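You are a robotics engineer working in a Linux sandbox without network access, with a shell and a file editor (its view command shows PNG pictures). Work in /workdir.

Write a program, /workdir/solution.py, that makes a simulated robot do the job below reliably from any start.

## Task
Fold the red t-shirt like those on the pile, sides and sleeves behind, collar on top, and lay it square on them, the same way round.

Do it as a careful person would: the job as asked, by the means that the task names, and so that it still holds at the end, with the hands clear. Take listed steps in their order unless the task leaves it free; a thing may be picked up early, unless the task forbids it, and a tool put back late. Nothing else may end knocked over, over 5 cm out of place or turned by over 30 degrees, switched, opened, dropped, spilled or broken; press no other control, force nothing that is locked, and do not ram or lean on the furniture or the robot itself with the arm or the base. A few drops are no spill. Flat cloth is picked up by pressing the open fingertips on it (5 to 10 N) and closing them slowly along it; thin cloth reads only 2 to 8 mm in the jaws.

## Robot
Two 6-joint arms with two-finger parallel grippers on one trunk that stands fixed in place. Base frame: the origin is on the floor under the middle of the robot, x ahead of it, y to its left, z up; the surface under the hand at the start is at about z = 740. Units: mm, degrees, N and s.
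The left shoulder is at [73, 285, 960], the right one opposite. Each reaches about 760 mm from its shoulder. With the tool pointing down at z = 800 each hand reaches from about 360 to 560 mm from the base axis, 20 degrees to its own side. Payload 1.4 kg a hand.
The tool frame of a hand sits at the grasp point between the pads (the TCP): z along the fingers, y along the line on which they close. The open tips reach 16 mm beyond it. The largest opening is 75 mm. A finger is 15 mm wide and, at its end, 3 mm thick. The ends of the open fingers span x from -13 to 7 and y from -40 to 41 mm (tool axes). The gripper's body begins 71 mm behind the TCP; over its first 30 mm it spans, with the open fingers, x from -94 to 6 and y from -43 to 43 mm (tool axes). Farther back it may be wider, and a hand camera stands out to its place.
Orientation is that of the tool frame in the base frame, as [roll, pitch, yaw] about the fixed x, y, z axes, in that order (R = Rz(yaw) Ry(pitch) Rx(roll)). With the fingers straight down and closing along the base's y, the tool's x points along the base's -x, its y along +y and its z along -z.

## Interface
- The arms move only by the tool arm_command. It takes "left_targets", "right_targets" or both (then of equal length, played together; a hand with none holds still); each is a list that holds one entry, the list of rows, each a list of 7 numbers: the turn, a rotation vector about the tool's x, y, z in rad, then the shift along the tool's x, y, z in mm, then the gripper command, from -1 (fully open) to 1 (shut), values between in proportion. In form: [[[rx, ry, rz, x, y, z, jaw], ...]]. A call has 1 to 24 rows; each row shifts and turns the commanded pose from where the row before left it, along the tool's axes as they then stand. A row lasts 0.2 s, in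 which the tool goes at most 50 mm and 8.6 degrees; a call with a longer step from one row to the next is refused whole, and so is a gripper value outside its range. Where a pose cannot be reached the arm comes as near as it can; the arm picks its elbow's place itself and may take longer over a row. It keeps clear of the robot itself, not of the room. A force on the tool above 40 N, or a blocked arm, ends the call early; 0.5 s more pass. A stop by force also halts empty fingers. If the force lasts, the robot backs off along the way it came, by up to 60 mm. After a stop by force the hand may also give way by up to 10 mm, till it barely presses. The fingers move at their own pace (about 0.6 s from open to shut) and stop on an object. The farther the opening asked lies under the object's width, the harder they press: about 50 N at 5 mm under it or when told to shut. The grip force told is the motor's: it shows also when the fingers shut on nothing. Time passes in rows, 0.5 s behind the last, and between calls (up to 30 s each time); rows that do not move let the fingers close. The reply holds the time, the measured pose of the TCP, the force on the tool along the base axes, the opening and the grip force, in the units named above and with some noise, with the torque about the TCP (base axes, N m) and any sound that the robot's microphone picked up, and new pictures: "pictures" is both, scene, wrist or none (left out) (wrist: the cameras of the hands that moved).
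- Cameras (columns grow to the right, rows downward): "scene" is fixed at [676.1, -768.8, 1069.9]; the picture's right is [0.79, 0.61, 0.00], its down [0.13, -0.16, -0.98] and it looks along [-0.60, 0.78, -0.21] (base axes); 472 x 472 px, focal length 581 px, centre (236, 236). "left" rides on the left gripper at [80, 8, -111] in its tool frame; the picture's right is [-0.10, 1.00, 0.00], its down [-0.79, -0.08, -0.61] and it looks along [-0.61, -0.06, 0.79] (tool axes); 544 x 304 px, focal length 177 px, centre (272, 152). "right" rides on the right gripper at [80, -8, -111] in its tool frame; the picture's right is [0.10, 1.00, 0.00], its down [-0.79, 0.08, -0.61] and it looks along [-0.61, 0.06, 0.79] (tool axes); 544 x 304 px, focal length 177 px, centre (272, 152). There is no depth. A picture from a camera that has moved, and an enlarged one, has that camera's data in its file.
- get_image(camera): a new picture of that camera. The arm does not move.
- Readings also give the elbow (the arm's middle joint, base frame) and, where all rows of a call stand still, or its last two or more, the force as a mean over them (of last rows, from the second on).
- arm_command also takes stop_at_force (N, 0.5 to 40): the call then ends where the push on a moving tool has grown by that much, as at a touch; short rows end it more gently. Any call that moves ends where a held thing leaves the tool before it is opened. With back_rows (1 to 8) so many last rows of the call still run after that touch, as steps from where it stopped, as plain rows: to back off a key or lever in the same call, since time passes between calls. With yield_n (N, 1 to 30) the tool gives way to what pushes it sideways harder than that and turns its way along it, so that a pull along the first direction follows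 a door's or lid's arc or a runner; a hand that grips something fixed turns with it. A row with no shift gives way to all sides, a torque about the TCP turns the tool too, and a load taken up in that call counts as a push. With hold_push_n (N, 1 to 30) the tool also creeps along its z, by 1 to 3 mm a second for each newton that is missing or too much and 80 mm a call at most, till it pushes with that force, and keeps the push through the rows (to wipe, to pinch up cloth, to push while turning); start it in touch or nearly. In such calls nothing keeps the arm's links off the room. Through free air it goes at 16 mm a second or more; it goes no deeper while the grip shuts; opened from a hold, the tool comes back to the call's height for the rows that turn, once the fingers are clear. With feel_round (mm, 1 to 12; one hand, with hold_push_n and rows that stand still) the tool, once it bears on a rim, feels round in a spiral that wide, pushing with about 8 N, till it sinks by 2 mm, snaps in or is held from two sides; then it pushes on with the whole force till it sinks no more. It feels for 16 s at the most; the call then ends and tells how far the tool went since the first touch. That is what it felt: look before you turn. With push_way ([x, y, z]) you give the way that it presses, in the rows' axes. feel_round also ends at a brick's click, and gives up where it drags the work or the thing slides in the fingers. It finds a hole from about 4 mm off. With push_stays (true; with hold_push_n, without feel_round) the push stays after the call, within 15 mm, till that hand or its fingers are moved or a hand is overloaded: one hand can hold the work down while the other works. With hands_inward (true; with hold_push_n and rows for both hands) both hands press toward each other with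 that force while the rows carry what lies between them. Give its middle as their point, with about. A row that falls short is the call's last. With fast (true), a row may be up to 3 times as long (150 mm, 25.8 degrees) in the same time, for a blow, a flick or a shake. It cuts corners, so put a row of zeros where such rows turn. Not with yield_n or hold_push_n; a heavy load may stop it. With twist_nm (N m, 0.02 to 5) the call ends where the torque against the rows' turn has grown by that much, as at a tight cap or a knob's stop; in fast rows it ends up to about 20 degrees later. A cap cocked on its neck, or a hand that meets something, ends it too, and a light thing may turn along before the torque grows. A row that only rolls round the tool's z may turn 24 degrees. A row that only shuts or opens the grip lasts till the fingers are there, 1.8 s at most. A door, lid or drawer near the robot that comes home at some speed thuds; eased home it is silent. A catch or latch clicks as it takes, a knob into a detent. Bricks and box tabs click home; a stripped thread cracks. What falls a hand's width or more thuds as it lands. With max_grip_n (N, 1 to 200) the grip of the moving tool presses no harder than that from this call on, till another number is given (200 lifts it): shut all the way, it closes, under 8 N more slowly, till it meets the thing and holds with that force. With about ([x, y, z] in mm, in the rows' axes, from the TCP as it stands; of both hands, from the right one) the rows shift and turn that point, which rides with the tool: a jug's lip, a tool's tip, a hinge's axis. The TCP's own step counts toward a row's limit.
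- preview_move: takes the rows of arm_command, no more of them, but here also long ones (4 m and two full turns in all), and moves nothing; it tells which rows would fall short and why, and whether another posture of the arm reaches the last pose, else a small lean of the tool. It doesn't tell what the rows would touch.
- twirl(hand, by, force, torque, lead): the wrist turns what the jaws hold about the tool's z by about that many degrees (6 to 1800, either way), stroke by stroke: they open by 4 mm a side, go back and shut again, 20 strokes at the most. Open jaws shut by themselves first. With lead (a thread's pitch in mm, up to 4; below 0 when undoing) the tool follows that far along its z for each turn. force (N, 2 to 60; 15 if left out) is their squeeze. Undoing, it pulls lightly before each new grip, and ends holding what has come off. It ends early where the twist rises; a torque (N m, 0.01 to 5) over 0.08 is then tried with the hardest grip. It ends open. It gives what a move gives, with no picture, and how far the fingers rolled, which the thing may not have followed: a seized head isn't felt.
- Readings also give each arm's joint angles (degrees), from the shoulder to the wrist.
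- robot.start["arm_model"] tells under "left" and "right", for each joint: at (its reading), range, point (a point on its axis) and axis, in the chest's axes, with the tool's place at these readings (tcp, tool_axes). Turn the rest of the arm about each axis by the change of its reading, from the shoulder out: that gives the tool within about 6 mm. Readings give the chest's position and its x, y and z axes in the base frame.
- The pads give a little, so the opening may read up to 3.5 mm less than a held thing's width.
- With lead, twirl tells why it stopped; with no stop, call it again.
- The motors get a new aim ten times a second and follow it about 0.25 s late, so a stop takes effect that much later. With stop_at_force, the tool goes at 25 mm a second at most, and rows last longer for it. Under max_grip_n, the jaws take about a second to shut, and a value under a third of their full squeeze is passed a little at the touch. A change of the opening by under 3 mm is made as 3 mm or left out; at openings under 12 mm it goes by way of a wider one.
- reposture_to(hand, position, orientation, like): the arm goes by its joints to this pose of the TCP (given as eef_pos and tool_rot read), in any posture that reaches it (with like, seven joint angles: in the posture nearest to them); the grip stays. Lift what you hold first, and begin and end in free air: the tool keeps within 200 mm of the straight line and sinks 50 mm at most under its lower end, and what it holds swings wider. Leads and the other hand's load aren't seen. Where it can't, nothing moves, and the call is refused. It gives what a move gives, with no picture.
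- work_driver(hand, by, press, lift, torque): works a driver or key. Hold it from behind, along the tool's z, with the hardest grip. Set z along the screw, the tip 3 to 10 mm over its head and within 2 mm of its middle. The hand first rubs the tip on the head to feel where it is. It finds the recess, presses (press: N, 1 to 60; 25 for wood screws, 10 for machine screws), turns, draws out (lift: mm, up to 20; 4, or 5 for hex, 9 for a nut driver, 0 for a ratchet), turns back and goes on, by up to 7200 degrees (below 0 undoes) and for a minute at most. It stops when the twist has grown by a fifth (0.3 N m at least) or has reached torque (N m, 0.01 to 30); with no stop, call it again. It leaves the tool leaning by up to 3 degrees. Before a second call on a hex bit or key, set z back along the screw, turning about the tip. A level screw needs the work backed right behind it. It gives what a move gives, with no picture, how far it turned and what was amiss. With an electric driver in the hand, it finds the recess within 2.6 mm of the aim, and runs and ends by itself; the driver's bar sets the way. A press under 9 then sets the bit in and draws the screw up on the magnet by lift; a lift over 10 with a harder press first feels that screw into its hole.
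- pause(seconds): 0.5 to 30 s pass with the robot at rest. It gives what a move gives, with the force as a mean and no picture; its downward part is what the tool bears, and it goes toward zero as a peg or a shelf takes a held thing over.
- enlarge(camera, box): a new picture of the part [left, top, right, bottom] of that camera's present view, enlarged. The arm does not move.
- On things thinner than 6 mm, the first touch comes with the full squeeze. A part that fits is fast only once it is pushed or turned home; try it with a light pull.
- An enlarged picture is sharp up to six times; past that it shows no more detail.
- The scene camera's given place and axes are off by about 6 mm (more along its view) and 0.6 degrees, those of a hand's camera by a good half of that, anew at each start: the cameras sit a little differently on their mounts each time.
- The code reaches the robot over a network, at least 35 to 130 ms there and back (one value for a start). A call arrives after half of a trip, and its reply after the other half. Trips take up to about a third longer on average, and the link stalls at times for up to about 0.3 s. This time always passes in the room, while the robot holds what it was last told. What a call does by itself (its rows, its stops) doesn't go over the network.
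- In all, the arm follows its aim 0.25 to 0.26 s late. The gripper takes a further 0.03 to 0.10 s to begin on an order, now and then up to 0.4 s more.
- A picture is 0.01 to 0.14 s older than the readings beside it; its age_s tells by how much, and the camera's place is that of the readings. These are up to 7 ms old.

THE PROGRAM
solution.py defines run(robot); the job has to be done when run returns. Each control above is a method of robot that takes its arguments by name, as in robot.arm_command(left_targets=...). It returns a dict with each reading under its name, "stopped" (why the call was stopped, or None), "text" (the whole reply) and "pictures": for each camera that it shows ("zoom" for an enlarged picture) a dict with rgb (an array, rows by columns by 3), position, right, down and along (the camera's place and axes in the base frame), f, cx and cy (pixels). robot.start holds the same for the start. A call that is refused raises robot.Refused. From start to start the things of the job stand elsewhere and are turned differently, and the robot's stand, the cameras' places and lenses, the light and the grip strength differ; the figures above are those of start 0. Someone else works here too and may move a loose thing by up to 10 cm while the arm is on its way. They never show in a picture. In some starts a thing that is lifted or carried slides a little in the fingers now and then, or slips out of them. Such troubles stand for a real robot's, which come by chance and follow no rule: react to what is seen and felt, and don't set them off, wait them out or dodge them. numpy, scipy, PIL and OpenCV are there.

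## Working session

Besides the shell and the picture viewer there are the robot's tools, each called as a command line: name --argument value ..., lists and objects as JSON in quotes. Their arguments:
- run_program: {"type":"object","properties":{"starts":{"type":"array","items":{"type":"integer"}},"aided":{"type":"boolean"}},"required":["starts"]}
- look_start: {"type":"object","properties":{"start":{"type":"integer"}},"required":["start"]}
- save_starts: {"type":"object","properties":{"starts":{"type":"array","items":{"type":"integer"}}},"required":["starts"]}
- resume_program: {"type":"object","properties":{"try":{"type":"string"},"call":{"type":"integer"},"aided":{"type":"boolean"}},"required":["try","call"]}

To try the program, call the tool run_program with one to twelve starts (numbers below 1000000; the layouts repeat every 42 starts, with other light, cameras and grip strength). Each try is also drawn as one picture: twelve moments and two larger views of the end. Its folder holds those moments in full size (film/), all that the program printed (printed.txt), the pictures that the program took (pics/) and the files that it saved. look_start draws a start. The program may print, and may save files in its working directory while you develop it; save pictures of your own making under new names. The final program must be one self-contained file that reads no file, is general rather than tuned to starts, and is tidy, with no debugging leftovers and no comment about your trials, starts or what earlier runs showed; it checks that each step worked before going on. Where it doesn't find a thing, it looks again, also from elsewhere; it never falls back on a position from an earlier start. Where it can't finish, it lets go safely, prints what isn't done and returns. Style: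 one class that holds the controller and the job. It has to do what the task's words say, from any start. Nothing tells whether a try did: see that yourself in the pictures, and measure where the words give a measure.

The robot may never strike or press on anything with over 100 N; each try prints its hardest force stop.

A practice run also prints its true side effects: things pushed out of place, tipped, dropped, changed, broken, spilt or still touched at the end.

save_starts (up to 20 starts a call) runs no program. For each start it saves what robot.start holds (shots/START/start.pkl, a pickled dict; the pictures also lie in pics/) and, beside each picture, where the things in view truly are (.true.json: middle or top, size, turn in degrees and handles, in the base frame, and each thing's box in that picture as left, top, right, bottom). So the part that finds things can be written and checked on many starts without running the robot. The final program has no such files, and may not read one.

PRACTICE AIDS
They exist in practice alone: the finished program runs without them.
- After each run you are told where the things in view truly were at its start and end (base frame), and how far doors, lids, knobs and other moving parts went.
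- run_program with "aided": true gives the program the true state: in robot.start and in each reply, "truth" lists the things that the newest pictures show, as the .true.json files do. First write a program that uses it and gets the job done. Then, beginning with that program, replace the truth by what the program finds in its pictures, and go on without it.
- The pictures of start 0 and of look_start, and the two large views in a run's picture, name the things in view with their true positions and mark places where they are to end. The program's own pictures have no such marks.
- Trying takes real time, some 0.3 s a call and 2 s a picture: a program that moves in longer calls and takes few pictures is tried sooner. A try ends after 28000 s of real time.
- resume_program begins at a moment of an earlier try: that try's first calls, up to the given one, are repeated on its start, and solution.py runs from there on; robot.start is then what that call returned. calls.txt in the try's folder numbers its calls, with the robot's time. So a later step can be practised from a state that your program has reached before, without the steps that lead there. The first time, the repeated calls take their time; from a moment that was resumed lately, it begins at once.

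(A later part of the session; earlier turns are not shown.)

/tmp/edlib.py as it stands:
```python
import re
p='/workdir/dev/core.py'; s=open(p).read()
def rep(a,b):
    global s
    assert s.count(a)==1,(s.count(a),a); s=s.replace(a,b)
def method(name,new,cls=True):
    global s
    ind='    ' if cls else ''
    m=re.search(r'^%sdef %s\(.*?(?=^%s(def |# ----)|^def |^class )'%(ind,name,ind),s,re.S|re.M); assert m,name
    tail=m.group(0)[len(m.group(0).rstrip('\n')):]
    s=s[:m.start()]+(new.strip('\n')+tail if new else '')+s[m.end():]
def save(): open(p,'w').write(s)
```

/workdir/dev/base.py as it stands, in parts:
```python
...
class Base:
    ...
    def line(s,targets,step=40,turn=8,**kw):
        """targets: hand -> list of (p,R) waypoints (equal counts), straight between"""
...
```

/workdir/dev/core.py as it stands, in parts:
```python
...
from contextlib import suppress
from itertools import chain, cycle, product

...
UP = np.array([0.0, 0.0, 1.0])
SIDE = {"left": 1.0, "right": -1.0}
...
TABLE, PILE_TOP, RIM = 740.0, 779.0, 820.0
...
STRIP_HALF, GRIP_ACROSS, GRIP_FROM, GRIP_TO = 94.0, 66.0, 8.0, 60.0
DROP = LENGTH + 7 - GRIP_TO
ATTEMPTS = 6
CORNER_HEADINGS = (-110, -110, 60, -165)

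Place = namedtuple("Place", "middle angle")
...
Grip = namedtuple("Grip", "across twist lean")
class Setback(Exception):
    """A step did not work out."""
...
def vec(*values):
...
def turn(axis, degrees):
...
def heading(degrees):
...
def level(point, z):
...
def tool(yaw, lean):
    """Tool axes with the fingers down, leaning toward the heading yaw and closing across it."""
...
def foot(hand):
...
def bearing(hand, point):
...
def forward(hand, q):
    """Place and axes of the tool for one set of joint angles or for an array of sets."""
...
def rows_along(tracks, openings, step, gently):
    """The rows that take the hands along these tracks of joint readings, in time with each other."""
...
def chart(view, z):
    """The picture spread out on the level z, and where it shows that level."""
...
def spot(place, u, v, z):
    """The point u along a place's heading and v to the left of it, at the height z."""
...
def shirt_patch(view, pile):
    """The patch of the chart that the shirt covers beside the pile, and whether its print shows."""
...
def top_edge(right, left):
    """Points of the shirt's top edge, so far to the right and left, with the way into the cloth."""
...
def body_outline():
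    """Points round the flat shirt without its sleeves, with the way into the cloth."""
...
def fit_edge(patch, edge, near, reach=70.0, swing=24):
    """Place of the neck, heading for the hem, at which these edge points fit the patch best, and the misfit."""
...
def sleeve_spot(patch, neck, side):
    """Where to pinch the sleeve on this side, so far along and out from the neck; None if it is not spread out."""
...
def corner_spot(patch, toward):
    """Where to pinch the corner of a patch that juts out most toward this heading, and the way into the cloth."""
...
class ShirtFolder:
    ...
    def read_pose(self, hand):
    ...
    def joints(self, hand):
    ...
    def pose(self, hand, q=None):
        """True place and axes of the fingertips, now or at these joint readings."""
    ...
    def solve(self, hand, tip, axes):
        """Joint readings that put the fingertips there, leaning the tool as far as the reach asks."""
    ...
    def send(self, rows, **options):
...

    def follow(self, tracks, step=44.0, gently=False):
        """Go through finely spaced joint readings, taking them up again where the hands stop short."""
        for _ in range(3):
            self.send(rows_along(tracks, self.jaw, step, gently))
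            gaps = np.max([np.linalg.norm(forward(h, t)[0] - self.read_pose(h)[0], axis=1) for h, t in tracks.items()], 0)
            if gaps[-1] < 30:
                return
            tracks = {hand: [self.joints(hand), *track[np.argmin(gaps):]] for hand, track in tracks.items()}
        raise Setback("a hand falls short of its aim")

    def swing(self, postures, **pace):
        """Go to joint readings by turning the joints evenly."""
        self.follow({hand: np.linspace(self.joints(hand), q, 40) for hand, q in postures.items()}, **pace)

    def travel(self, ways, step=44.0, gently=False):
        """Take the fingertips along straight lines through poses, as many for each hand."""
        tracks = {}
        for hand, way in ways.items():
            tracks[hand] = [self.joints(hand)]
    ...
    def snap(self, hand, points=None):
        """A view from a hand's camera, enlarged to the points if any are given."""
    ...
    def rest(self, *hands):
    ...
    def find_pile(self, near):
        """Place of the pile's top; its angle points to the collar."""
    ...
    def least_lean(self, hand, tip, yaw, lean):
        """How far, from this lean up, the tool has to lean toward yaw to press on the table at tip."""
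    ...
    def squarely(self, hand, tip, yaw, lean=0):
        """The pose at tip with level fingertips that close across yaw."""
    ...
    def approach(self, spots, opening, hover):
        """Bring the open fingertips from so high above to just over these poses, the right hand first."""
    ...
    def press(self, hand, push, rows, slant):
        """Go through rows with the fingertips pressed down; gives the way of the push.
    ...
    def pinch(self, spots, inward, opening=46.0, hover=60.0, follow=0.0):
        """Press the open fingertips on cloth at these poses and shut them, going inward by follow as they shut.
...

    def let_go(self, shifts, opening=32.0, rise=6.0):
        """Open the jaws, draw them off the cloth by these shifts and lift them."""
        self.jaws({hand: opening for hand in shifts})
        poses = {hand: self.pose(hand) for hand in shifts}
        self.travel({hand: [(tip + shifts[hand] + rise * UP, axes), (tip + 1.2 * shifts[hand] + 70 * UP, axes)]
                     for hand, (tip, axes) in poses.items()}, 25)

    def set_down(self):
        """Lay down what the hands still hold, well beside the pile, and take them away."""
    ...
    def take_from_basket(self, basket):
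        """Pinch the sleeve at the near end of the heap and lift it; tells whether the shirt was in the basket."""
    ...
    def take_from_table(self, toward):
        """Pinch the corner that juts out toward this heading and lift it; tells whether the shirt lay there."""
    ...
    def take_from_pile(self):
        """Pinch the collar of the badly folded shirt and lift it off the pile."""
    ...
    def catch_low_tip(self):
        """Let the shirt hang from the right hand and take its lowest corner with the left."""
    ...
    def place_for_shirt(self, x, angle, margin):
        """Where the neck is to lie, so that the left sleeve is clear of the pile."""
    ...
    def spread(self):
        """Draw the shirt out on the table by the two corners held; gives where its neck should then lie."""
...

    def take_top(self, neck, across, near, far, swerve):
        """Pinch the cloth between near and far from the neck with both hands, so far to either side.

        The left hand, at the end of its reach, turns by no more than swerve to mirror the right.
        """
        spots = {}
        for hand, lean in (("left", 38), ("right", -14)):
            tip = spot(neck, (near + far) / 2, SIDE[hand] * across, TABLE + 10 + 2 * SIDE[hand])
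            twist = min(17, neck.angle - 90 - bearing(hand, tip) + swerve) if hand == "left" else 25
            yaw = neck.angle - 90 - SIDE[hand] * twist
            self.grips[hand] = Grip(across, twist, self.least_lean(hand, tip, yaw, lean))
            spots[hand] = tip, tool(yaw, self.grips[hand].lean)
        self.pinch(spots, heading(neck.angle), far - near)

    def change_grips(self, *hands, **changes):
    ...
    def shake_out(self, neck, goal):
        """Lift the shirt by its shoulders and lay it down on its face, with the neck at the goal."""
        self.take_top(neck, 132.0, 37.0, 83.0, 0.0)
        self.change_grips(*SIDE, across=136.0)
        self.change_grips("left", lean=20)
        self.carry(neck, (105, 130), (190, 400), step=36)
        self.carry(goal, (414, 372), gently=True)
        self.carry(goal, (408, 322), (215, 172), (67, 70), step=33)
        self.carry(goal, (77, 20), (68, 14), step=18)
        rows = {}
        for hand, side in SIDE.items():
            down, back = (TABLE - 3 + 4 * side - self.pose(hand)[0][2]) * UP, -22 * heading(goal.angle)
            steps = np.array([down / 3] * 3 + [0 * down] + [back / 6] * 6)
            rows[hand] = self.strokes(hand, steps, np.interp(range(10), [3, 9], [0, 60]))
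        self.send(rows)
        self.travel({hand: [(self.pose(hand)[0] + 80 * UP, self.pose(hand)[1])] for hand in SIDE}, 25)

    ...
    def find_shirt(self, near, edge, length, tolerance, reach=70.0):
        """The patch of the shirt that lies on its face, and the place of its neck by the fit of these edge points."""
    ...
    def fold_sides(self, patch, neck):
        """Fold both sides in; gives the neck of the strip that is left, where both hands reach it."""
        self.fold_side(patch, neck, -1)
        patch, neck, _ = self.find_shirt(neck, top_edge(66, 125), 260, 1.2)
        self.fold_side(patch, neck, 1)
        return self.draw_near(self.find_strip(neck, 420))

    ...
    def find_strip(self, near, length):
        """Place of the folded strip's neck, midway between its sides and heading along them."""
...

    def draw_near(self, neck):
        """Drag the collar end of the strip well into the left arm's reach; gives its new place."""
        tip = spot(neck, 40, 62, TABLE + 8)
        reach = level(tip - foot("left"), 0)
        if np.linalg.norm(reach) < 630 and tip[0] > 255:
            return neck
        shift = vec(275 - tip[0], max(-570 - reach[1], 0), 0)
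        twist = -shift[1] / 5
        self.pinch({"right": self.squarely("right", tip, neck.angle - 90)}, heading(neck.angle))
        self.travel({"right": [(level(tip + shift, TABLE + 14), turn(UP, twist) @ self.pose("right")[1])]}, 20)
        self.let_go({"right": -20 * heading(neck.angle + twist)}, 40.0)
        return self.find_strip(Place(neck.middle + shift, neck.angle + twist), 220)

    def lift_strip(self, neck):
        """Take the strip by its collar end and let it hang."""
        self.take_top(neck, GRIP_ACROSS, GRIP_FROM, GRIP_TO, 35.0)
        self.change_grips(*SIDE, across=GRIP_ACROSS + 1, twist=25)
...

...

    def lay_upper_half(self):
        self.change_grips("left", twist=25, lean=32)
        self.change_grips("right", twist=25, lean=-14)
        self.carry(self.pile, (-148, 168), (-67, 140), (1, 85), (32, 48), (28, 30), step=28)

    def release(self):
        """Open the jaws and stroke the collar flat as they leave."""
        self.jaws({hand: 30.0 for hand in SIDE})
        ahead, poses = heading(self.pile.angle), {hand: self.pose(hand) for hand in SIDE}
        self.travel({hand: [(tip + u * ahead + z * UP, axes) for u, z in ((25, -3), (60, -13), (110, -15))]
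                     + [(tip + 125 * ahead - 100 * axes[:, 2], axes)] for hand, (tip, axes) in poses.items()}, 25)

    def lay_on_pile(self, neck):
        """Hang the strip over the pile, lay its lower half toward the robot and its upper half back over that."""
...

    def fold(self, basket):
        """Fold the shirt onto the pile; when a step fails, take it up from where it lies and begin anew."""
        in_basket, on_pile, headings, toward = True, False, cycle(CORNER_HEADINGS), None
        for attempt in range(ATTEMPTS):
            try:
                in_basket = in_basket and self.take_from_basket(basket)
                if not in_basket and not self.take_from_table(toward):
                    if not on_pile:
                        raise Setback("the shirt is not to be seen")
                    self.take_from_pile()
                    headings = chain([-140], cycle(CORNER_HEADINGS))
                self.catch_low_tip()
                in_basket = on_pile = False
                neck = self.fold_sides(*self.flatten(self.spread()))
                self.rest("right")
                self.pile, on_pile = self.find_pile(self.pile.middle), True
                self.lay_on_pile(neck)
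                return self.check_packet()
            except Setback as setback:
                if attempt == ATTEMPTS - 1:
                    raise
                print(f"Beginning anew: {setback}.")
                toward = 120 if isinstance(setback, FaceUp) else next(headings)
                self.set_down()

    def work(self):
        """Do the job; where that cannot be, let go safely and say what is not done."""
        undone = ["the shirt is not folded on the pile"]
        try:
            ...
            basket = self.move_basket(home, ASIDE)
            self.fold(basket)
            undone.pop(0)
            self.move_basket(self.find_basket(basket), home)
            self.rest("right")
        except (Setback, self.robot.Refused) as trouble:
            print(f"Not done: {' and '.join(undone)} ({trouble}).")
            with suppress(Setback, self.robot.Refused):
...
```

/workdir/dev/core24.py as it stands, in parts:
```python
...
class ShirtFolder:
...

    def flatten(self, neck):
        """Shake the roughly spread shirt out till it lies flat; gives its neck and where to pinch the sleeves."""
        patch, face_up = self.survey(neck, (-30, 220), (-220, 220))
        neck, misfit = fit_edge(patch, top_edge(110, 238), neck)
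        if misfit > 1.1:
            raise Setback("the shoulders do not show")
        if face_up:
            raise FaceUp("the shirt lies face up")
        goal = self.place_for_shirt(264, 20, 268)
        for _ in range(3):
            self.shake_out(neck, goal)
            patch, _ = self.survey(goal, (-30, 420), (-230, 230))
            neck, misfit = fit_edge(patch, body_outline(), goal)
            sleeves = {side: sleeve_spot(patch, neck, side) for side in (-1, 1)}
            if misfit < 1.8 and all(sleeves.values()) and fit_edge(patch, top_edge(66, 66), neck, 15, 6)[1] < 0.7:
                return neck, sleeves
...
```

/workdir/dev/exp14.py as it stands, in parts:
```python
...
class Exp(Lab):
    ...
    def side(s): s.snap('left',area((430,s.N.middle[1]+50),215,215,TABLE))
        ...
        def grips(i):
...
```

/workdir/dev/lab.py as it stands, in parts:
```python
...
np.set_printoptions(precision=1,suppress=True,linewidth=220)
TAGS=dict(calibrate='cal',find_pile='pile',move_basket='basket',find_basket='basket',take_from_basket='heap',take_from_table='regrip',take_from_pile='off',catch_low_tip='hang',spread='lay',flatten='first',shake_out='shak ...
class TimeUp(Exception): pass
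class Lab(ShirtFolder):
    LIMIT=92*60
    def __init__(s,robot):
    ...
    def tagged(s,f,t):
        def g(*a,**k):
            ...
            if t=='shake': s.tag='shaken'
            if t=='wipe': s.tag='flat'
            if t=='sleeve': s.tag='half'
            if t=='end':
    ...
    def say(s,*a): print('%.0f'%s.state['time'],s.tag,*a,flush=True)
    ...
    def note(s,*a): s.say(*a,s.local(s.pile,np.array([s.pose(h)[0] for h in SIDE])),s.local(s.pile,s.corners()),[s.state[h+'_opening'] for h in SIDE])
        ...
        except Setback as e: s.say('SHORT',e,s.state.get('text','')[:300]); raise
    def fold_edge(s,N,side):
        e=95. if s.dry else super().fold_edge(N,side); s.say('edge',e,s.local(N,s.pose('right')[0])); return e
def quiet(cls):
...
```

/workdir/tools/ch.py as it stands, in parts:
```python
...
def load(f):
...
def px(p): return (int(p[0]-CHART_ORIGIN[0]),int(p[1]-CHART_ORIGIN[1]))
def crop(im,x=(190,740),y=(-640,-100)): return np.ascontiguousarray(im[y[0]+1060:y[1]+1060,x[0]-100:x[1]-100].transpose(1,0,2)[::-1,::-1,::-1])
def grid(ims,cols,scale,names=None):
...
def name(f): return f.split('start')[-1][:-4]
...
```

View /workdir/view/m.jpg

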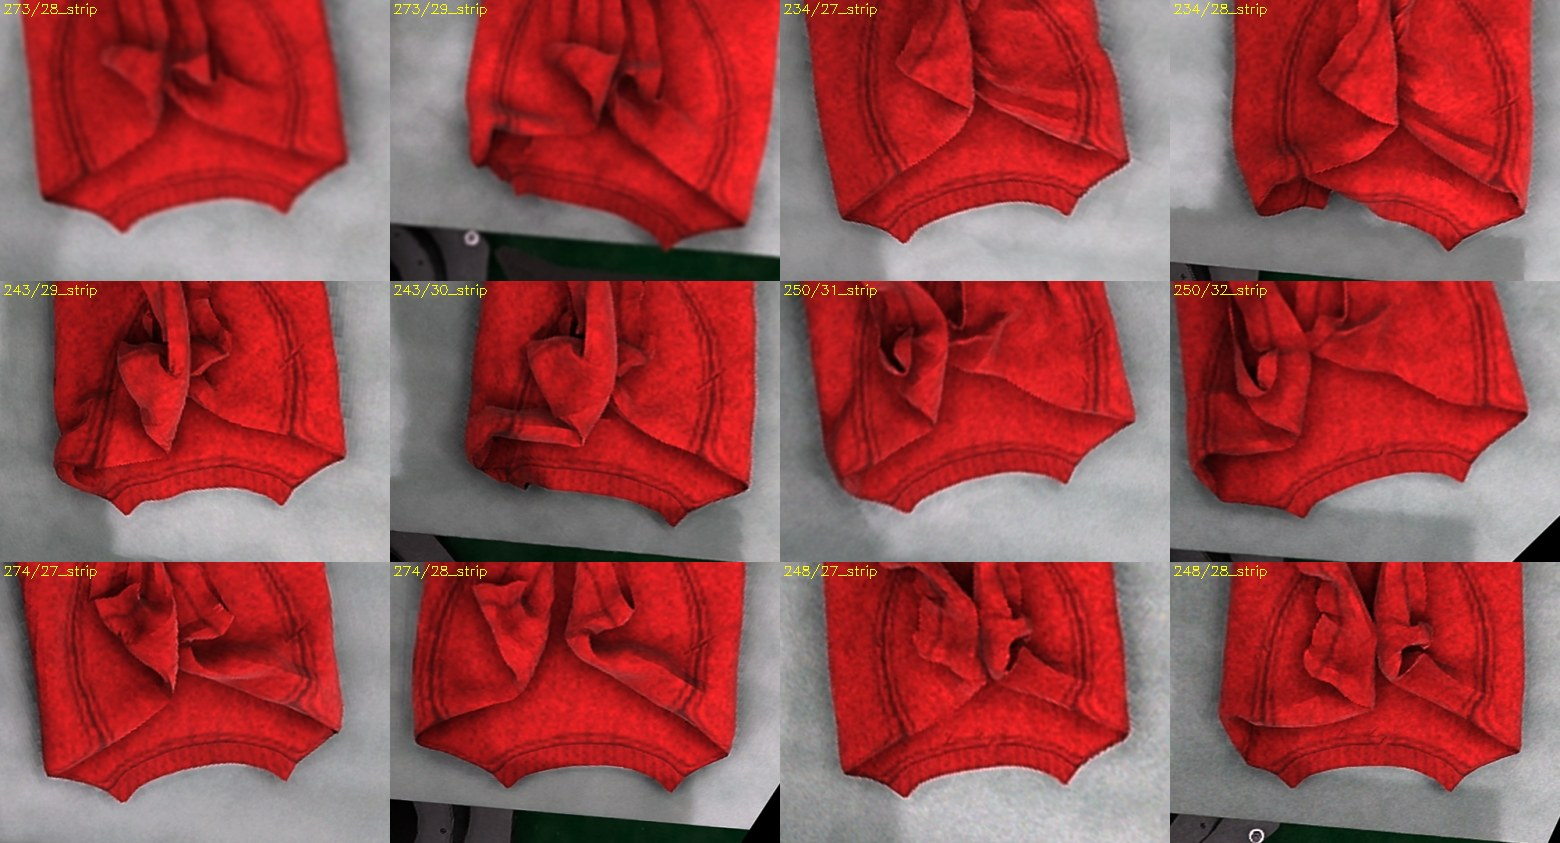

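```bash
cd /workdir; cat > /tmp/lobe2.py <<'EOF'
import sys,glob; sys.path[:0]=['/workdir/dev','/workdir/tools']
from ch import *
ims=[];names=[]
for f in sorted(glob.glob('runs/028_*/*_regrip.pkl')):
    d=load(f); P=Place(*d['pile']); patch,up=shirt_patch(d['view'],P)
    if patch is None: continue
    rgb=chart(d['view'],TABLE+4)[0]
    for t,col in((-110,(0,255,0)),(-140,(255,255,0)),(-170,(255,255,255))):
        p,i=corner_spot(patch,t); cv2.line(rgb,px(p),px(p-34*i),col,3); cv2.circle(rgb,px(p),7,col,-1)
    T=d['things']['shirt']
    for i,c in enumerate(T['own_corners']+[T['neck']]): cv2.circle(rgb,px(np.array(c)+d['off']),6,[(0,0,0),(90,90,90),(0,0,255),(255,0,255),(0,255,255)][i],-1)
    ims.append(crop(rgb,(190,680),(-640,-20))); names.append(name(f)[:6]+(' up' if up else ''))
print(len(ims)); grid(ims,7,.36,names)
EOF
python3 -W ignore /tmp/lobe2.py
```

```text
29
```

View /workdir/view/m.jpg

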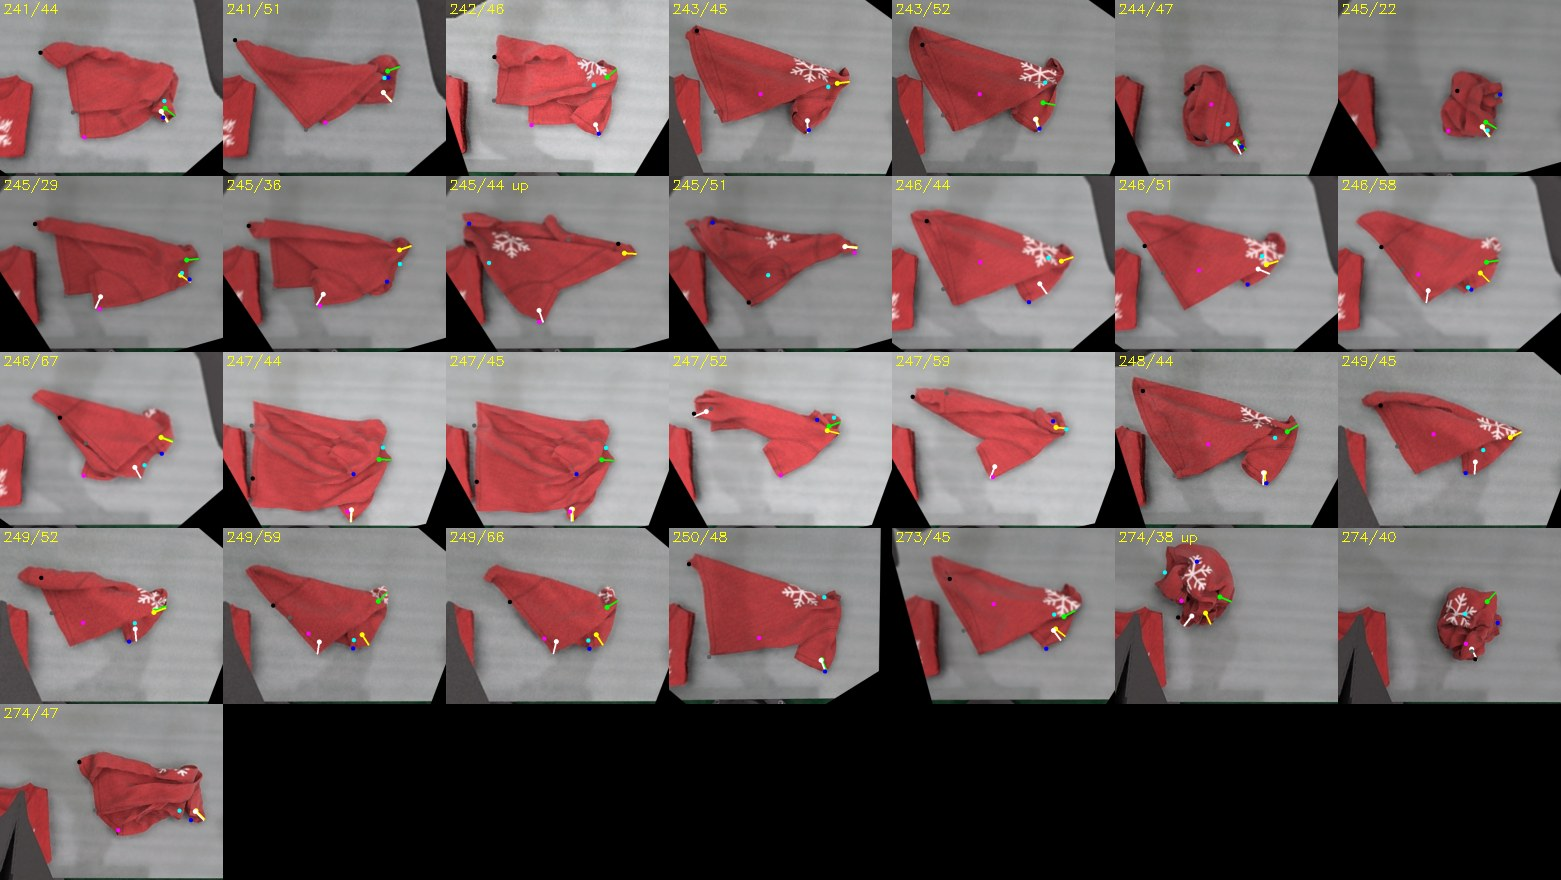

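```bash
cd /workdir; for r in runs/028_*; do echo -n "${r: -3} "; grep -h "end box" $r/log.txt | head -2 | cut -d' ' -f4- | tr -d ',' | tr '\n' '|'; echo; done; cat > /tmp/lobe3.py <<'EOF'
import sys,glob; sys.path[:0]=['/workdir/dev','/workdir/tools']
from ch import *
for f in sorted(glob.glob('runs/02[78]_*/*_regrip.pkl')):
    d=load(f); P=Place(*d['pile']); patch,up=shirt_patch(d['view'],P)
    if patch is None or patch.sum()<45000: continue
    C=np.array(d['things']['shirt']['own_corners'])+d['off']; o=[]
    for t in(-110,-150,-160,-170,-180):
        p,i=corner_spot(patch,t); D=np.linalg.norm((C-p)[:,:2],axis=1); k=int(np.argmin(D)); o.append('%d:%3d'%(k,D[k]))
    print(name(f)[:6],*o,sep='  ')
EOF
python3 -W ignore /tmp/lobe3.py; for r in runs/028_start24{1,4,6}; do awk '$3!=t{t=$3; printf "%s %d/%d  ",$3,$4,$5/60}' $r/trace.txt; echo; done
```

```text
241 [[-81 93 12] [-61 -67 20] [137 -45 -19] [147 151 -38]] 852.0 [-3 2 -8]|[[-80 92 18] [-47 -68 27] [160 -37 -14] [147 152 -38]] 827.0 [-3 2 -8]|
242 [[-106 95 22] [-107 -58 19] [122 -91 13] [128 99 -11]] 820.0 [-2 3 -8]|[[-99 92 22] [-97 -61 13] [141 -69 -25] [131 101 -13]] 816.0 [-2 3 -8]|
243 [[-114 84 19] [-127 -55 10] [98 -83 13] [104 81 19]] 824.0 [1 -1 -8]|[[-107 83 30] [-116 -55 26] [119 -72 6] [105 89 12]] 822.0 [1 -1 -8]|
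244 [[-124 -70 19] [95 -90 14] [122 84 10] [-119 97 12]] 813.0 [2 0 -8]|[[-106 -77 28] [132 -83 -1] [127 85 9] [-115 93 26]] 821.0 [2 0 -8]|
245 
246 [[-128 -75 6] [93 -78 28] [110 80 17] [-118 87 9]] 817.0 [3 5 -8]|[[-113 84 27] [-117 -73 16] [129 -68 11] [107 91 17]] 820.0 [4 5 -8]|
247 [[-104 79 23] [-106 -80 14] [131 -75 11] [119 104 4]] 821.0 [1 1 -8]|[[-91 66 36] [-65 -90 19] [162 -32 -21] [112 113 -23]] 824.0 [1 1 -8]|
248 [[-110 80 26] [-110 -69 17] [126 -47 18] [103 97 13]] 820.0 [-2 2 -8]|[[-100 77 30] [-102 -70 16] [131 -63 13] [107 103 9]] 826.0 [-2 2 -8]|
249 [[-86 87 14] [-74 -83 38] [107 -93 9] [137 100 -13]] 853.0 [-3 2 -8]|[[-85 82 13] [-47 -88 27] [138 -58 -26] [135 106 -20]] 847.0 [-3 2 -8]|
250 [[-123 77 30] [-124 -87 9] [69 -87 13] [70 79 17]] 842.0 [1 2 -8]|[[-119 71 26] [-122 -85 18] [96 -88 18] [62 97 9]] 830.0 [1 2 -8]|
273 [[-82 -69 29] [90 -91 7] [138 77 18] [-82 102 9]] 847.0 [1 -1 -8]|[[-78 102 18] [-80 -73 12] [147 -85 -38] [154 77 -26]] 822.0 [1 -1 -8]|
274 [[-104 91 15] [-116 -87 20] [119 -87 19] [111 99 -3]] 812.0 [-2 3 -8]|[[-103 90 19] [-110 -89 15] [131 -82 3] [108 104 -6]] 815.0 [-2 3 -8]|
233/55  2: 18  2: 19  2: 19  2: 19  1: 35
236/59  2: 15  2: 14  2: 14  2: 14  1: 37
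239/54  2:111  2: 18  2: 18  2: 18  2: 18
240/54  2: 36  3: 28  3: 28  3: 29  1: 21
268/63  2: 32  1:162  1:162  3: 27  3: 27
273/59  2: 32  2: 12  2: 12  2: 12  2: 12
273/70  0:  9  1: 37  1: 37  1: 37  1: 37
274/22  2: 15  1: 31  1: 31  1: 31  1: 31
274/37  2: 25  1: 33  1: 33  1: 33  0: 42
274/59  1: 29  2: 14  2: 14  2: 14  2: 14
241/44  2: 27  2: 18  2: 18  2: 18  3: 30
241/51  2: 18  2: 43  2: 43  2: 43  2: 43
242/46  2:159  2: 27  2: 27  2: 27  2: 27
243/45  2:152  2:152  2: 27  2: 26  2: 26
243/52  2: 73  2: 28  2: 28  2: 28  2: 28
245/29  2: 54  2: 28  2: 28  3: 34  3: 34
245/36  2: 95  2: 18  2: 33  3: 33  3: 33
245/44  0: 31  0: 31  0: 31  3: 31  3: 31
245/51  3: 32  3: 32  3: 32  3: 32  3: 32
246/44  2:145  2:145  2:145  2: 59  2: 33
246/51  2: 75  2: 75  2: 66  2: 52  3: 82
246/58  2: 86  2: 31  3: 52  3: 52  3: 52
246/67  2: 46  2: 82  2: 82  2: 84  3: 32
247/44  2: 81  3: 13  3: 13  3: 12  3: 12
247/45  2: 80  3:  9  3:  9  3:  8  3:  8
247/59  2: 18  2: 18  3: 32  3: 29  0: 36
248/44  2:154  2: 29  2: 29  2: 30  2: 30
249/45  2:159  2:156  2:156  2: 42  2: 42
249/52  2:112  2:105  2: 43  2: 39  2: 34
249/59  2:149  2: 46  2: 46  3: 37  3: 37
249/66  2:125  2: 43  2: 43  3: 34  3: 34
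250/48  2: 33  2: 32  2: 32  2: 32  2: 32
273/45  2:101  2: 56  2: 56  2: 54  2: 37
274/47  2: 29  2: 27  2: 27  2: 27  2: 26
cal 2/0  pile 69/1  basket 76/1  heap 101/2  hang 122/7  lay 132/9  first 144/13  shake 156/13  shaken 192/25  wipe 202/25  flat 210/26  sleeve 220/26  half 231/30  sleeve 238/30  strip 249/34  drag 257/35  strip 272/39  pile 285/39  lift 288/39  lower 319/48  upper 327/51  release 328/51  end 333/53  stroke 347/53  end 356/55  down 367/55  regrip 374/55  off 390/56  hang 408/59  lay 419/62  first 430/64  down 439/64  regrip 452/64  hang 477/69  lay 489/71  first 500/73  down 509/73  regrip 522/73  hang 548/76  lay 563/79  first 579/82  
cal 2/0  pile 69/1  basket 77/1  heap 100/3  hang 122/7  lay 133/11  first 144/14  shake 155/14  shaken 186/24  wipe 195/24  flat 201/25  sleeve 210/25  half 221/28  sleeve 228/29  strip 239/32  drag 250/32  strip 265/36  pile 275/36  lift 278/36  lower 304/43  upper 311/46  release 318/48  end 323/49  stroke 337/50  end 346/52  down 357/52  regrip 365/52  off 379/52  hang 413/60  lay 429/62  down 433/63  regrip 448/64  hang 468/67  lay 481/70  first 492/71  
cal 2/0  pile 72/1  basket 82/1  heap 106/3  hang 129/8  lay 139/11  first 150/14  shake 163/14  shaken 204/30  wipe 213/30  flat 221/31  sleeve 231/31  half 247/35  sleeve 253/35  strip 265/38  drag 272/39  strip 288/42  pile 298/43  lift 302/43  lower 329/49  upper 337/52  release 340/53  end 345/53  stroke 358/54  end 367/55  down 377/55  regrip 384/56  off 397/56  hang 414/59  lay 427/62  first 438/63  down 447/63  regrip 459/64  hang 488/68  lay 499/70  first 510/71  down 520/71  regrip 533/71  hang 559/74  lay 571/76  first 582/77  down 591/77  regrip 604/77  hang 630/82  lay 645/83  first 656/85  down 665/85  regrip 678/85  hang 705/88  lay 718/89  first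 729/90  down 738/91  
```

```bash
cd /workdir; cp dev/core.py dev/core26.py; cat > /tmp/e4.py <<'EOF'
import sys; sys.path.insert(0,'/tmp')
import edlib; from edlib import rep,method,save
rep('ATTEMPTS = 6\nCORNER_HEADINGS = (-110, -110, 60, -165)\n','''# Where to look for a sleeve to take the shirt up by again, one heading after the other.
CORNER_HEADINGS = (-110, -170, -170, 60, -170)
# Up to these times (s) a failed step is made good, and an untidy shirt is folded anew.
RETRY_UNTIL, REFOLD_UNTIL = 800.0, 580.0
''')
rep('from itertools import chain, cycle, product','from itertools import cycle, product')
method('follow','''
    def follow(self, tracks, step=44.0, gently=False):
        """Go through finely spaced joint readings, taking them up again where the hands stop short.

        A stop ends the move, but for a single jerk of the cloth between the hands.
        """
        for again in range(3):
            try:
                self.send(rows_along(tracks, self.jaw, step, gently))
            except Setback:
                if again or not all(map(self.holds, SIDE)):
                    raise
            gaps = np.max([np.linalg.norm(forward(h, t)[0] - self.read_pose(h)[0], axis=1) for h, t in tracks.items()], 0)
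            if gaps[-1] < 30:
                return
            tracks = {hand: [self.joints(hand), *track[np.argmin(gaps):]] for hand, track in tracks.items()}
        raise Setback("a hand falls short of its aim")
''')
rep('''    def let_go(self, shifts''','''    def slide(self, tip, yaw, shift, twist=0.0):
        """Press the open right fingertips on the cloth at tip and slide it over the table, turning it by twist."""
        axes = self.squarely("right", tip + shift, yaw)[1]
        self.approach({"right": (tip, axes)}, 70.0, 60.0)
        track = [self.solve("right", tip + t * shift, turn(UP, t * twist) @ axes) for t in np.linspace(0, 1, 9)]
        rows = rows_along({"right": track}, self.jaw, max(8, np.linalg.norm(shift) / 15), False)["right"]
        still = [0.0] * 6 + rows[0][6:]
        self.press("right", 5.0, [still] * 6 + rows + [still], 0.3)
        tip, axes = self.pose("right")
        self.travel({"right": [(tip + 70 * UP - 20 * level(axes[:, 2], 0), axes)]}, 25)

    def let_go(self, shifts''')
method('smooth','')
method('take_top','''
    def take_top(self, neck, across, near, far, most, swerve):
        """Pinch the cloth between near and far from the neck with both hands, so far to either side.

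        The left hand, at the end of its reach, twists by so much at most and by no more than swerve off its arm.
        """
        spots = {}
        for hand, lean in (("left", 38), ("right", -14)):
            tip = spot(neck, (near + far) / 2, SIDE[hand] * across, TABLE + 10 + 2 * SIDE[hand])
            twist = min(most, neck.angle - 90 - bearing(hand, tip) + swerve) if hand == "left" else 25
            yaw = neck.angle - 90 - SIDE[hand] * twist
            self.grips[hand] = Grip(across, twist, self.least_lean(hand, tip, yaw, lean))
            spots[hand] = tip, tool(yaw, self.grips[hand].lean)
        self.pinch(spots, heading(neck.angle), far - near)
''')
rep('self.take_top(neck, 132.0, 37.0, 83.0, 0.0)','self.take_top(neck, 132.0, 37.0, 83.0, 14.0, 0.0)')
rep('GRIP_FROM, GRIP_TO, 35.0)','GRIP_FROM, GRIP_TO, 17.0, 35.0)')
method('flatten','''
    def flatten(self, neck):
        """Shake the roughly spread shirt out and slide it by its hem till it lies flat; gives its patch and its neck."""
        goal = self.place_for_shirt(256, 20, 276)
        self.shake_out(neck, goal)
        _, neck, _ = self.find_shirt(goal, body_outline(), 420, 3.0)
        for u, stroke, tolerance in ((365, 62, 0.25), (340, 48, 0.4)):
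            tip = spot(neck, u, 0, TABLE + 6)
            self.slide(tip, bearing("right", tip), stroke * heading(neck.angle - 22))
            patch, neck, misfit = self.find_shirt(Place(spot(neck, 35, 0, TABLE), neck.angle - 3), body_outline(), 420, 3.0)
            collar = fit_edge(patch, top_edge(66, 66), neck, 15, 6)[1]
            if misfit < 1.4 and collar < tolerance and all(sleeve_spot(patch, neck, side) for side in (-1, 1)):
                return patch, neck
        raise Setback("the shirt does not lie flat")
''')
method('draw_near','''
    def draw_near(self, neck):
        """Slide the strip by its collar till the left arm reaches it well; gives its new place."""
        for _ in range(4):
            tip = spot(neck, 40, 62, TABLE)
            reach = level(tip - foot("left"), 0)
            if np.linalg.norm(reach) < 630 and tip[0] > 255:
                return neck
            shift = vec(282 - tip[0], max(-568 - reach[1], 0), 0)
            twist = -shift[1] / 7
            self.slide(spot(neck, 6, 20, TABLE + 6), neck.angle, shift, twist)
            neck = self.find_strip(Place(neck.middle + shift, neck.angle + twist), 220)
        raise Setback("the strip does not come within reach")
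''')
method('lay_upper_half','''
    def lay_upper_half(self):
        """Lay the upper half back over the lower, ending with the grips square to the pile."""
        self.change_grips("left", twist=25, lean=32)
        self.change_grips("right", twist=25, lean=-14)
        self.carry(self.pile, (-148, 168), (-67, 140), (1, 85), step=28)
        self.change_grips(*SIDE, twist=0)
        self.carry(self.pile, (32, 48), (28, 30), step=28)
''')
rep('((25, -3), (60, -13), (110, -15))','((25, -3), (60, -8), (110, -10))')
method('fold','''
    def fold(self, basket):
        """Fold the shirt onto the pile; when a step fails, take it up from where it lies and begin anew."""
        in_basket, on_pile, headings, toward = True, False, cycle(CORNER_HEADINGS), CORNER_HEADINGS[0]
        while True:
            try:
                in_basket = in_basket and self.take_from_basket(basket)
                if not in_basket and not self.take_from_table(toward):
                    if not on_pile:
                        raise Setback("the shirt is not to be seen")
                    self.take_from_pile()
                    headings = cycle(CORNER_HEADINGS[1:])
                self.catch_low_tip()
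                in_basket = on_pile = False
                _, neck, _ = self.find_shirt(self.spread(), top_edge(110, 238), 220, 1.1, 130.0)
                headings = cycle(CORNER_HEADINGS)
                neck = self.fold_sides(*self.flatten(neck))
                self.rest("right")
                self.pile, on_pile = self.find_pile(self.pile.middle), True
                self.lay_on_pile(neck)
                return self.check_packet()
            except Setback as setback:
                if self.state["time"] > (REFOLD_UNTIL if isinstance(setback, Untidy) else RETRY_UNTIL):
                    raise
                print(f"Beginning anew: {setback}.")
                toward = 120 if isinstance(setback, FaceUp) else next(headings)
                self.set_down()
''')
rep('''            self.fold(basket)
            undone.pop(0)
''','''            try:
                self.fold(basket)
            except Untidy as flaw:
                print(f"Not done: {flaw}.")
            undone.pop(0)
''')
save()
EOF
python3 /tmp/e4.py
python3 - <<'EOF'
p='/workdir/dev/lab.py'; s=open(p).read()
s=s.replace("flatten='first',","").replace("smooth='wipe',","").replace("LIMIT=92*60","LIMIT=72*60")
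s=s.replace("            if t=='wipe': s.tag='flat'\n","            if t=='lay': s.tag='first'\n")
s=s.replace("    def fold_edge(s,N,side):","""    def slide(s,*a):
        flat=s.tag in('shaken','flat'); s.tag='wipe' if flat else 'drag'; s.say('shift',a[2].round()); super().slide(*a); s.tag='flat' if flat else 'drag'
    def fold_edge(s,N,side):""")
open(p,'w').write(s)
EOF
cat > dev/exp27.py <<'EOF'
import sys; sys.path.insert(0,'/workdir/dev')
from lab import *
class Exp(Lab):
    def job(s): s.work(); s.say('FINISHED')
    def take_top(s,*a): super().take_top(*a); s.say('grips',[(int(g.twist),g.lean) for g in s.grips.values()])
    def carry(s,P,*st,**k):
        super().carry(P,*st,**k)
        if s.tag in('lower','upper'):
            s.note(str(st[-1][0]))
            if not s.dry and st[-1][0] in(13,28): s.snap('right')
    def release(s): super().release(); s.note('RELEASED')
    def check_packet(s):
        core.REFOLD_UNTIL=0; super().check_packet()
run=quiet(Exp)
EOF
cp dev/exp27.py solution.py; S="251 252 253 254 255 256 257 258 259 260 315 316"; for n in $S; do echo -n "$((n%42)) "; done; echo; python3 -W ignore tools/f.py $S > /tmp/dry.txt; grep -oE "===== .{0,38}|FAKE.*|Error.*|Not done.*|Beginning.*|SHORT.*|shift.*|grips.*" /tmp/dry.txt | grep -v "'right table': -1}$" | tr '\n' ' ' | sed 's/===== \([0-9]\)/\n\1/g'
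```

```text
41 0 1 2 3 4 5 6 7 8 21 22 

251 [350.0, 4.0, 771.0] -2.0 3 cal off grips [(11, 38), (25, -14)] shift [62. -2. -0.] shift [-24.  17.   0.] grips [(17, 38), (25, -14)] ===== t 241 
252 [362.0, -9.0, 771.0] -4.0 3 cal of grips [(11, 38), (25, -14)] shift [62. -2. -0.] shift [-24.  30.   0.] grips [(17, 38), (25, -14)] ===== t 249 
253 [361.0, -17.0, 771.0] 0.0 3 cal of grips [(11, 38), (25, -14)] shift [62. -2. -0.] shift [-23.  38.   0.] grips [(17, 38), (25, -14)] ===== t 251 
254 [368.0, 5.0, 771.0] 1.0 3 cal off  grips [(11, 38), (25, -14)] shift [62. -2. -0.] shift [-23.  18.   0.] grips [(17, 38), (25, -14)] ===== t 251 
255 [360.0, -21.0, 771.0] 9.0 3 cal of grips [(12, 38), (25, -14)] shift [62. -2. -0.] shift [-24.  59.   0.] grips [(17, 38), (25, -14)] ===== t 248 
256 [355.0, -13.0, 771.0] -6.0 3 cal o grips [(11, 38), (25, -14)] shift [62. -2. -0.] shift [-23.  34.   0.] grips [(17, 38), (25, -14)] ===== t 246 
257 [357.0, -35.0, 771.0] 12.0 3 cal o grips [(12, 38), (25, -14)] shift [62. -2. -0.] shift [-24.  78.   0.] grips [(17, 38), (25, -14)] ===== t 255 
258 [358.0, -30.0, 771.0] 1.0 1 cal of grips [(11, 38), (25, -14)] shift [62. -2. -0.] shift [-23.  53.   0.] grips [(17, 38), (25, -14)] ===== t 247 
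259 [348.0, -7.0, 771.0] 5.0 1 cal off grips [(11, 38), (25, -14)] shift [62. -2. -0.] shift [-23.  38.   0.] grips [(17, 38), (25, -14)] ===== t 243 
260 [346.0, -44.0, 771.0] -3.0 1 cal o grips [(12, 38), (25, -14)] shift [62. -2. -0.] shift [-24.  65.   0.] grips [(17, 38), (25, -14)] ===== t 245 
315 [364.0, -70.0, 771.0] 6.0 3 cal of grips [(13, 38), (25, -14)] shift [62. -2. -0.] shift [-23. 103.   0.] grips [(15, 38), (25, -14)] ===== t 250 
316 [343.0, -64.0, 771.0] 5.0 3 cal of grips [(13, 38), (25, -14)] shift [62. -2. -0.] shift [-23.  95.   0.] grips [(17, 38), (25, -14)] ===== t 254 
```

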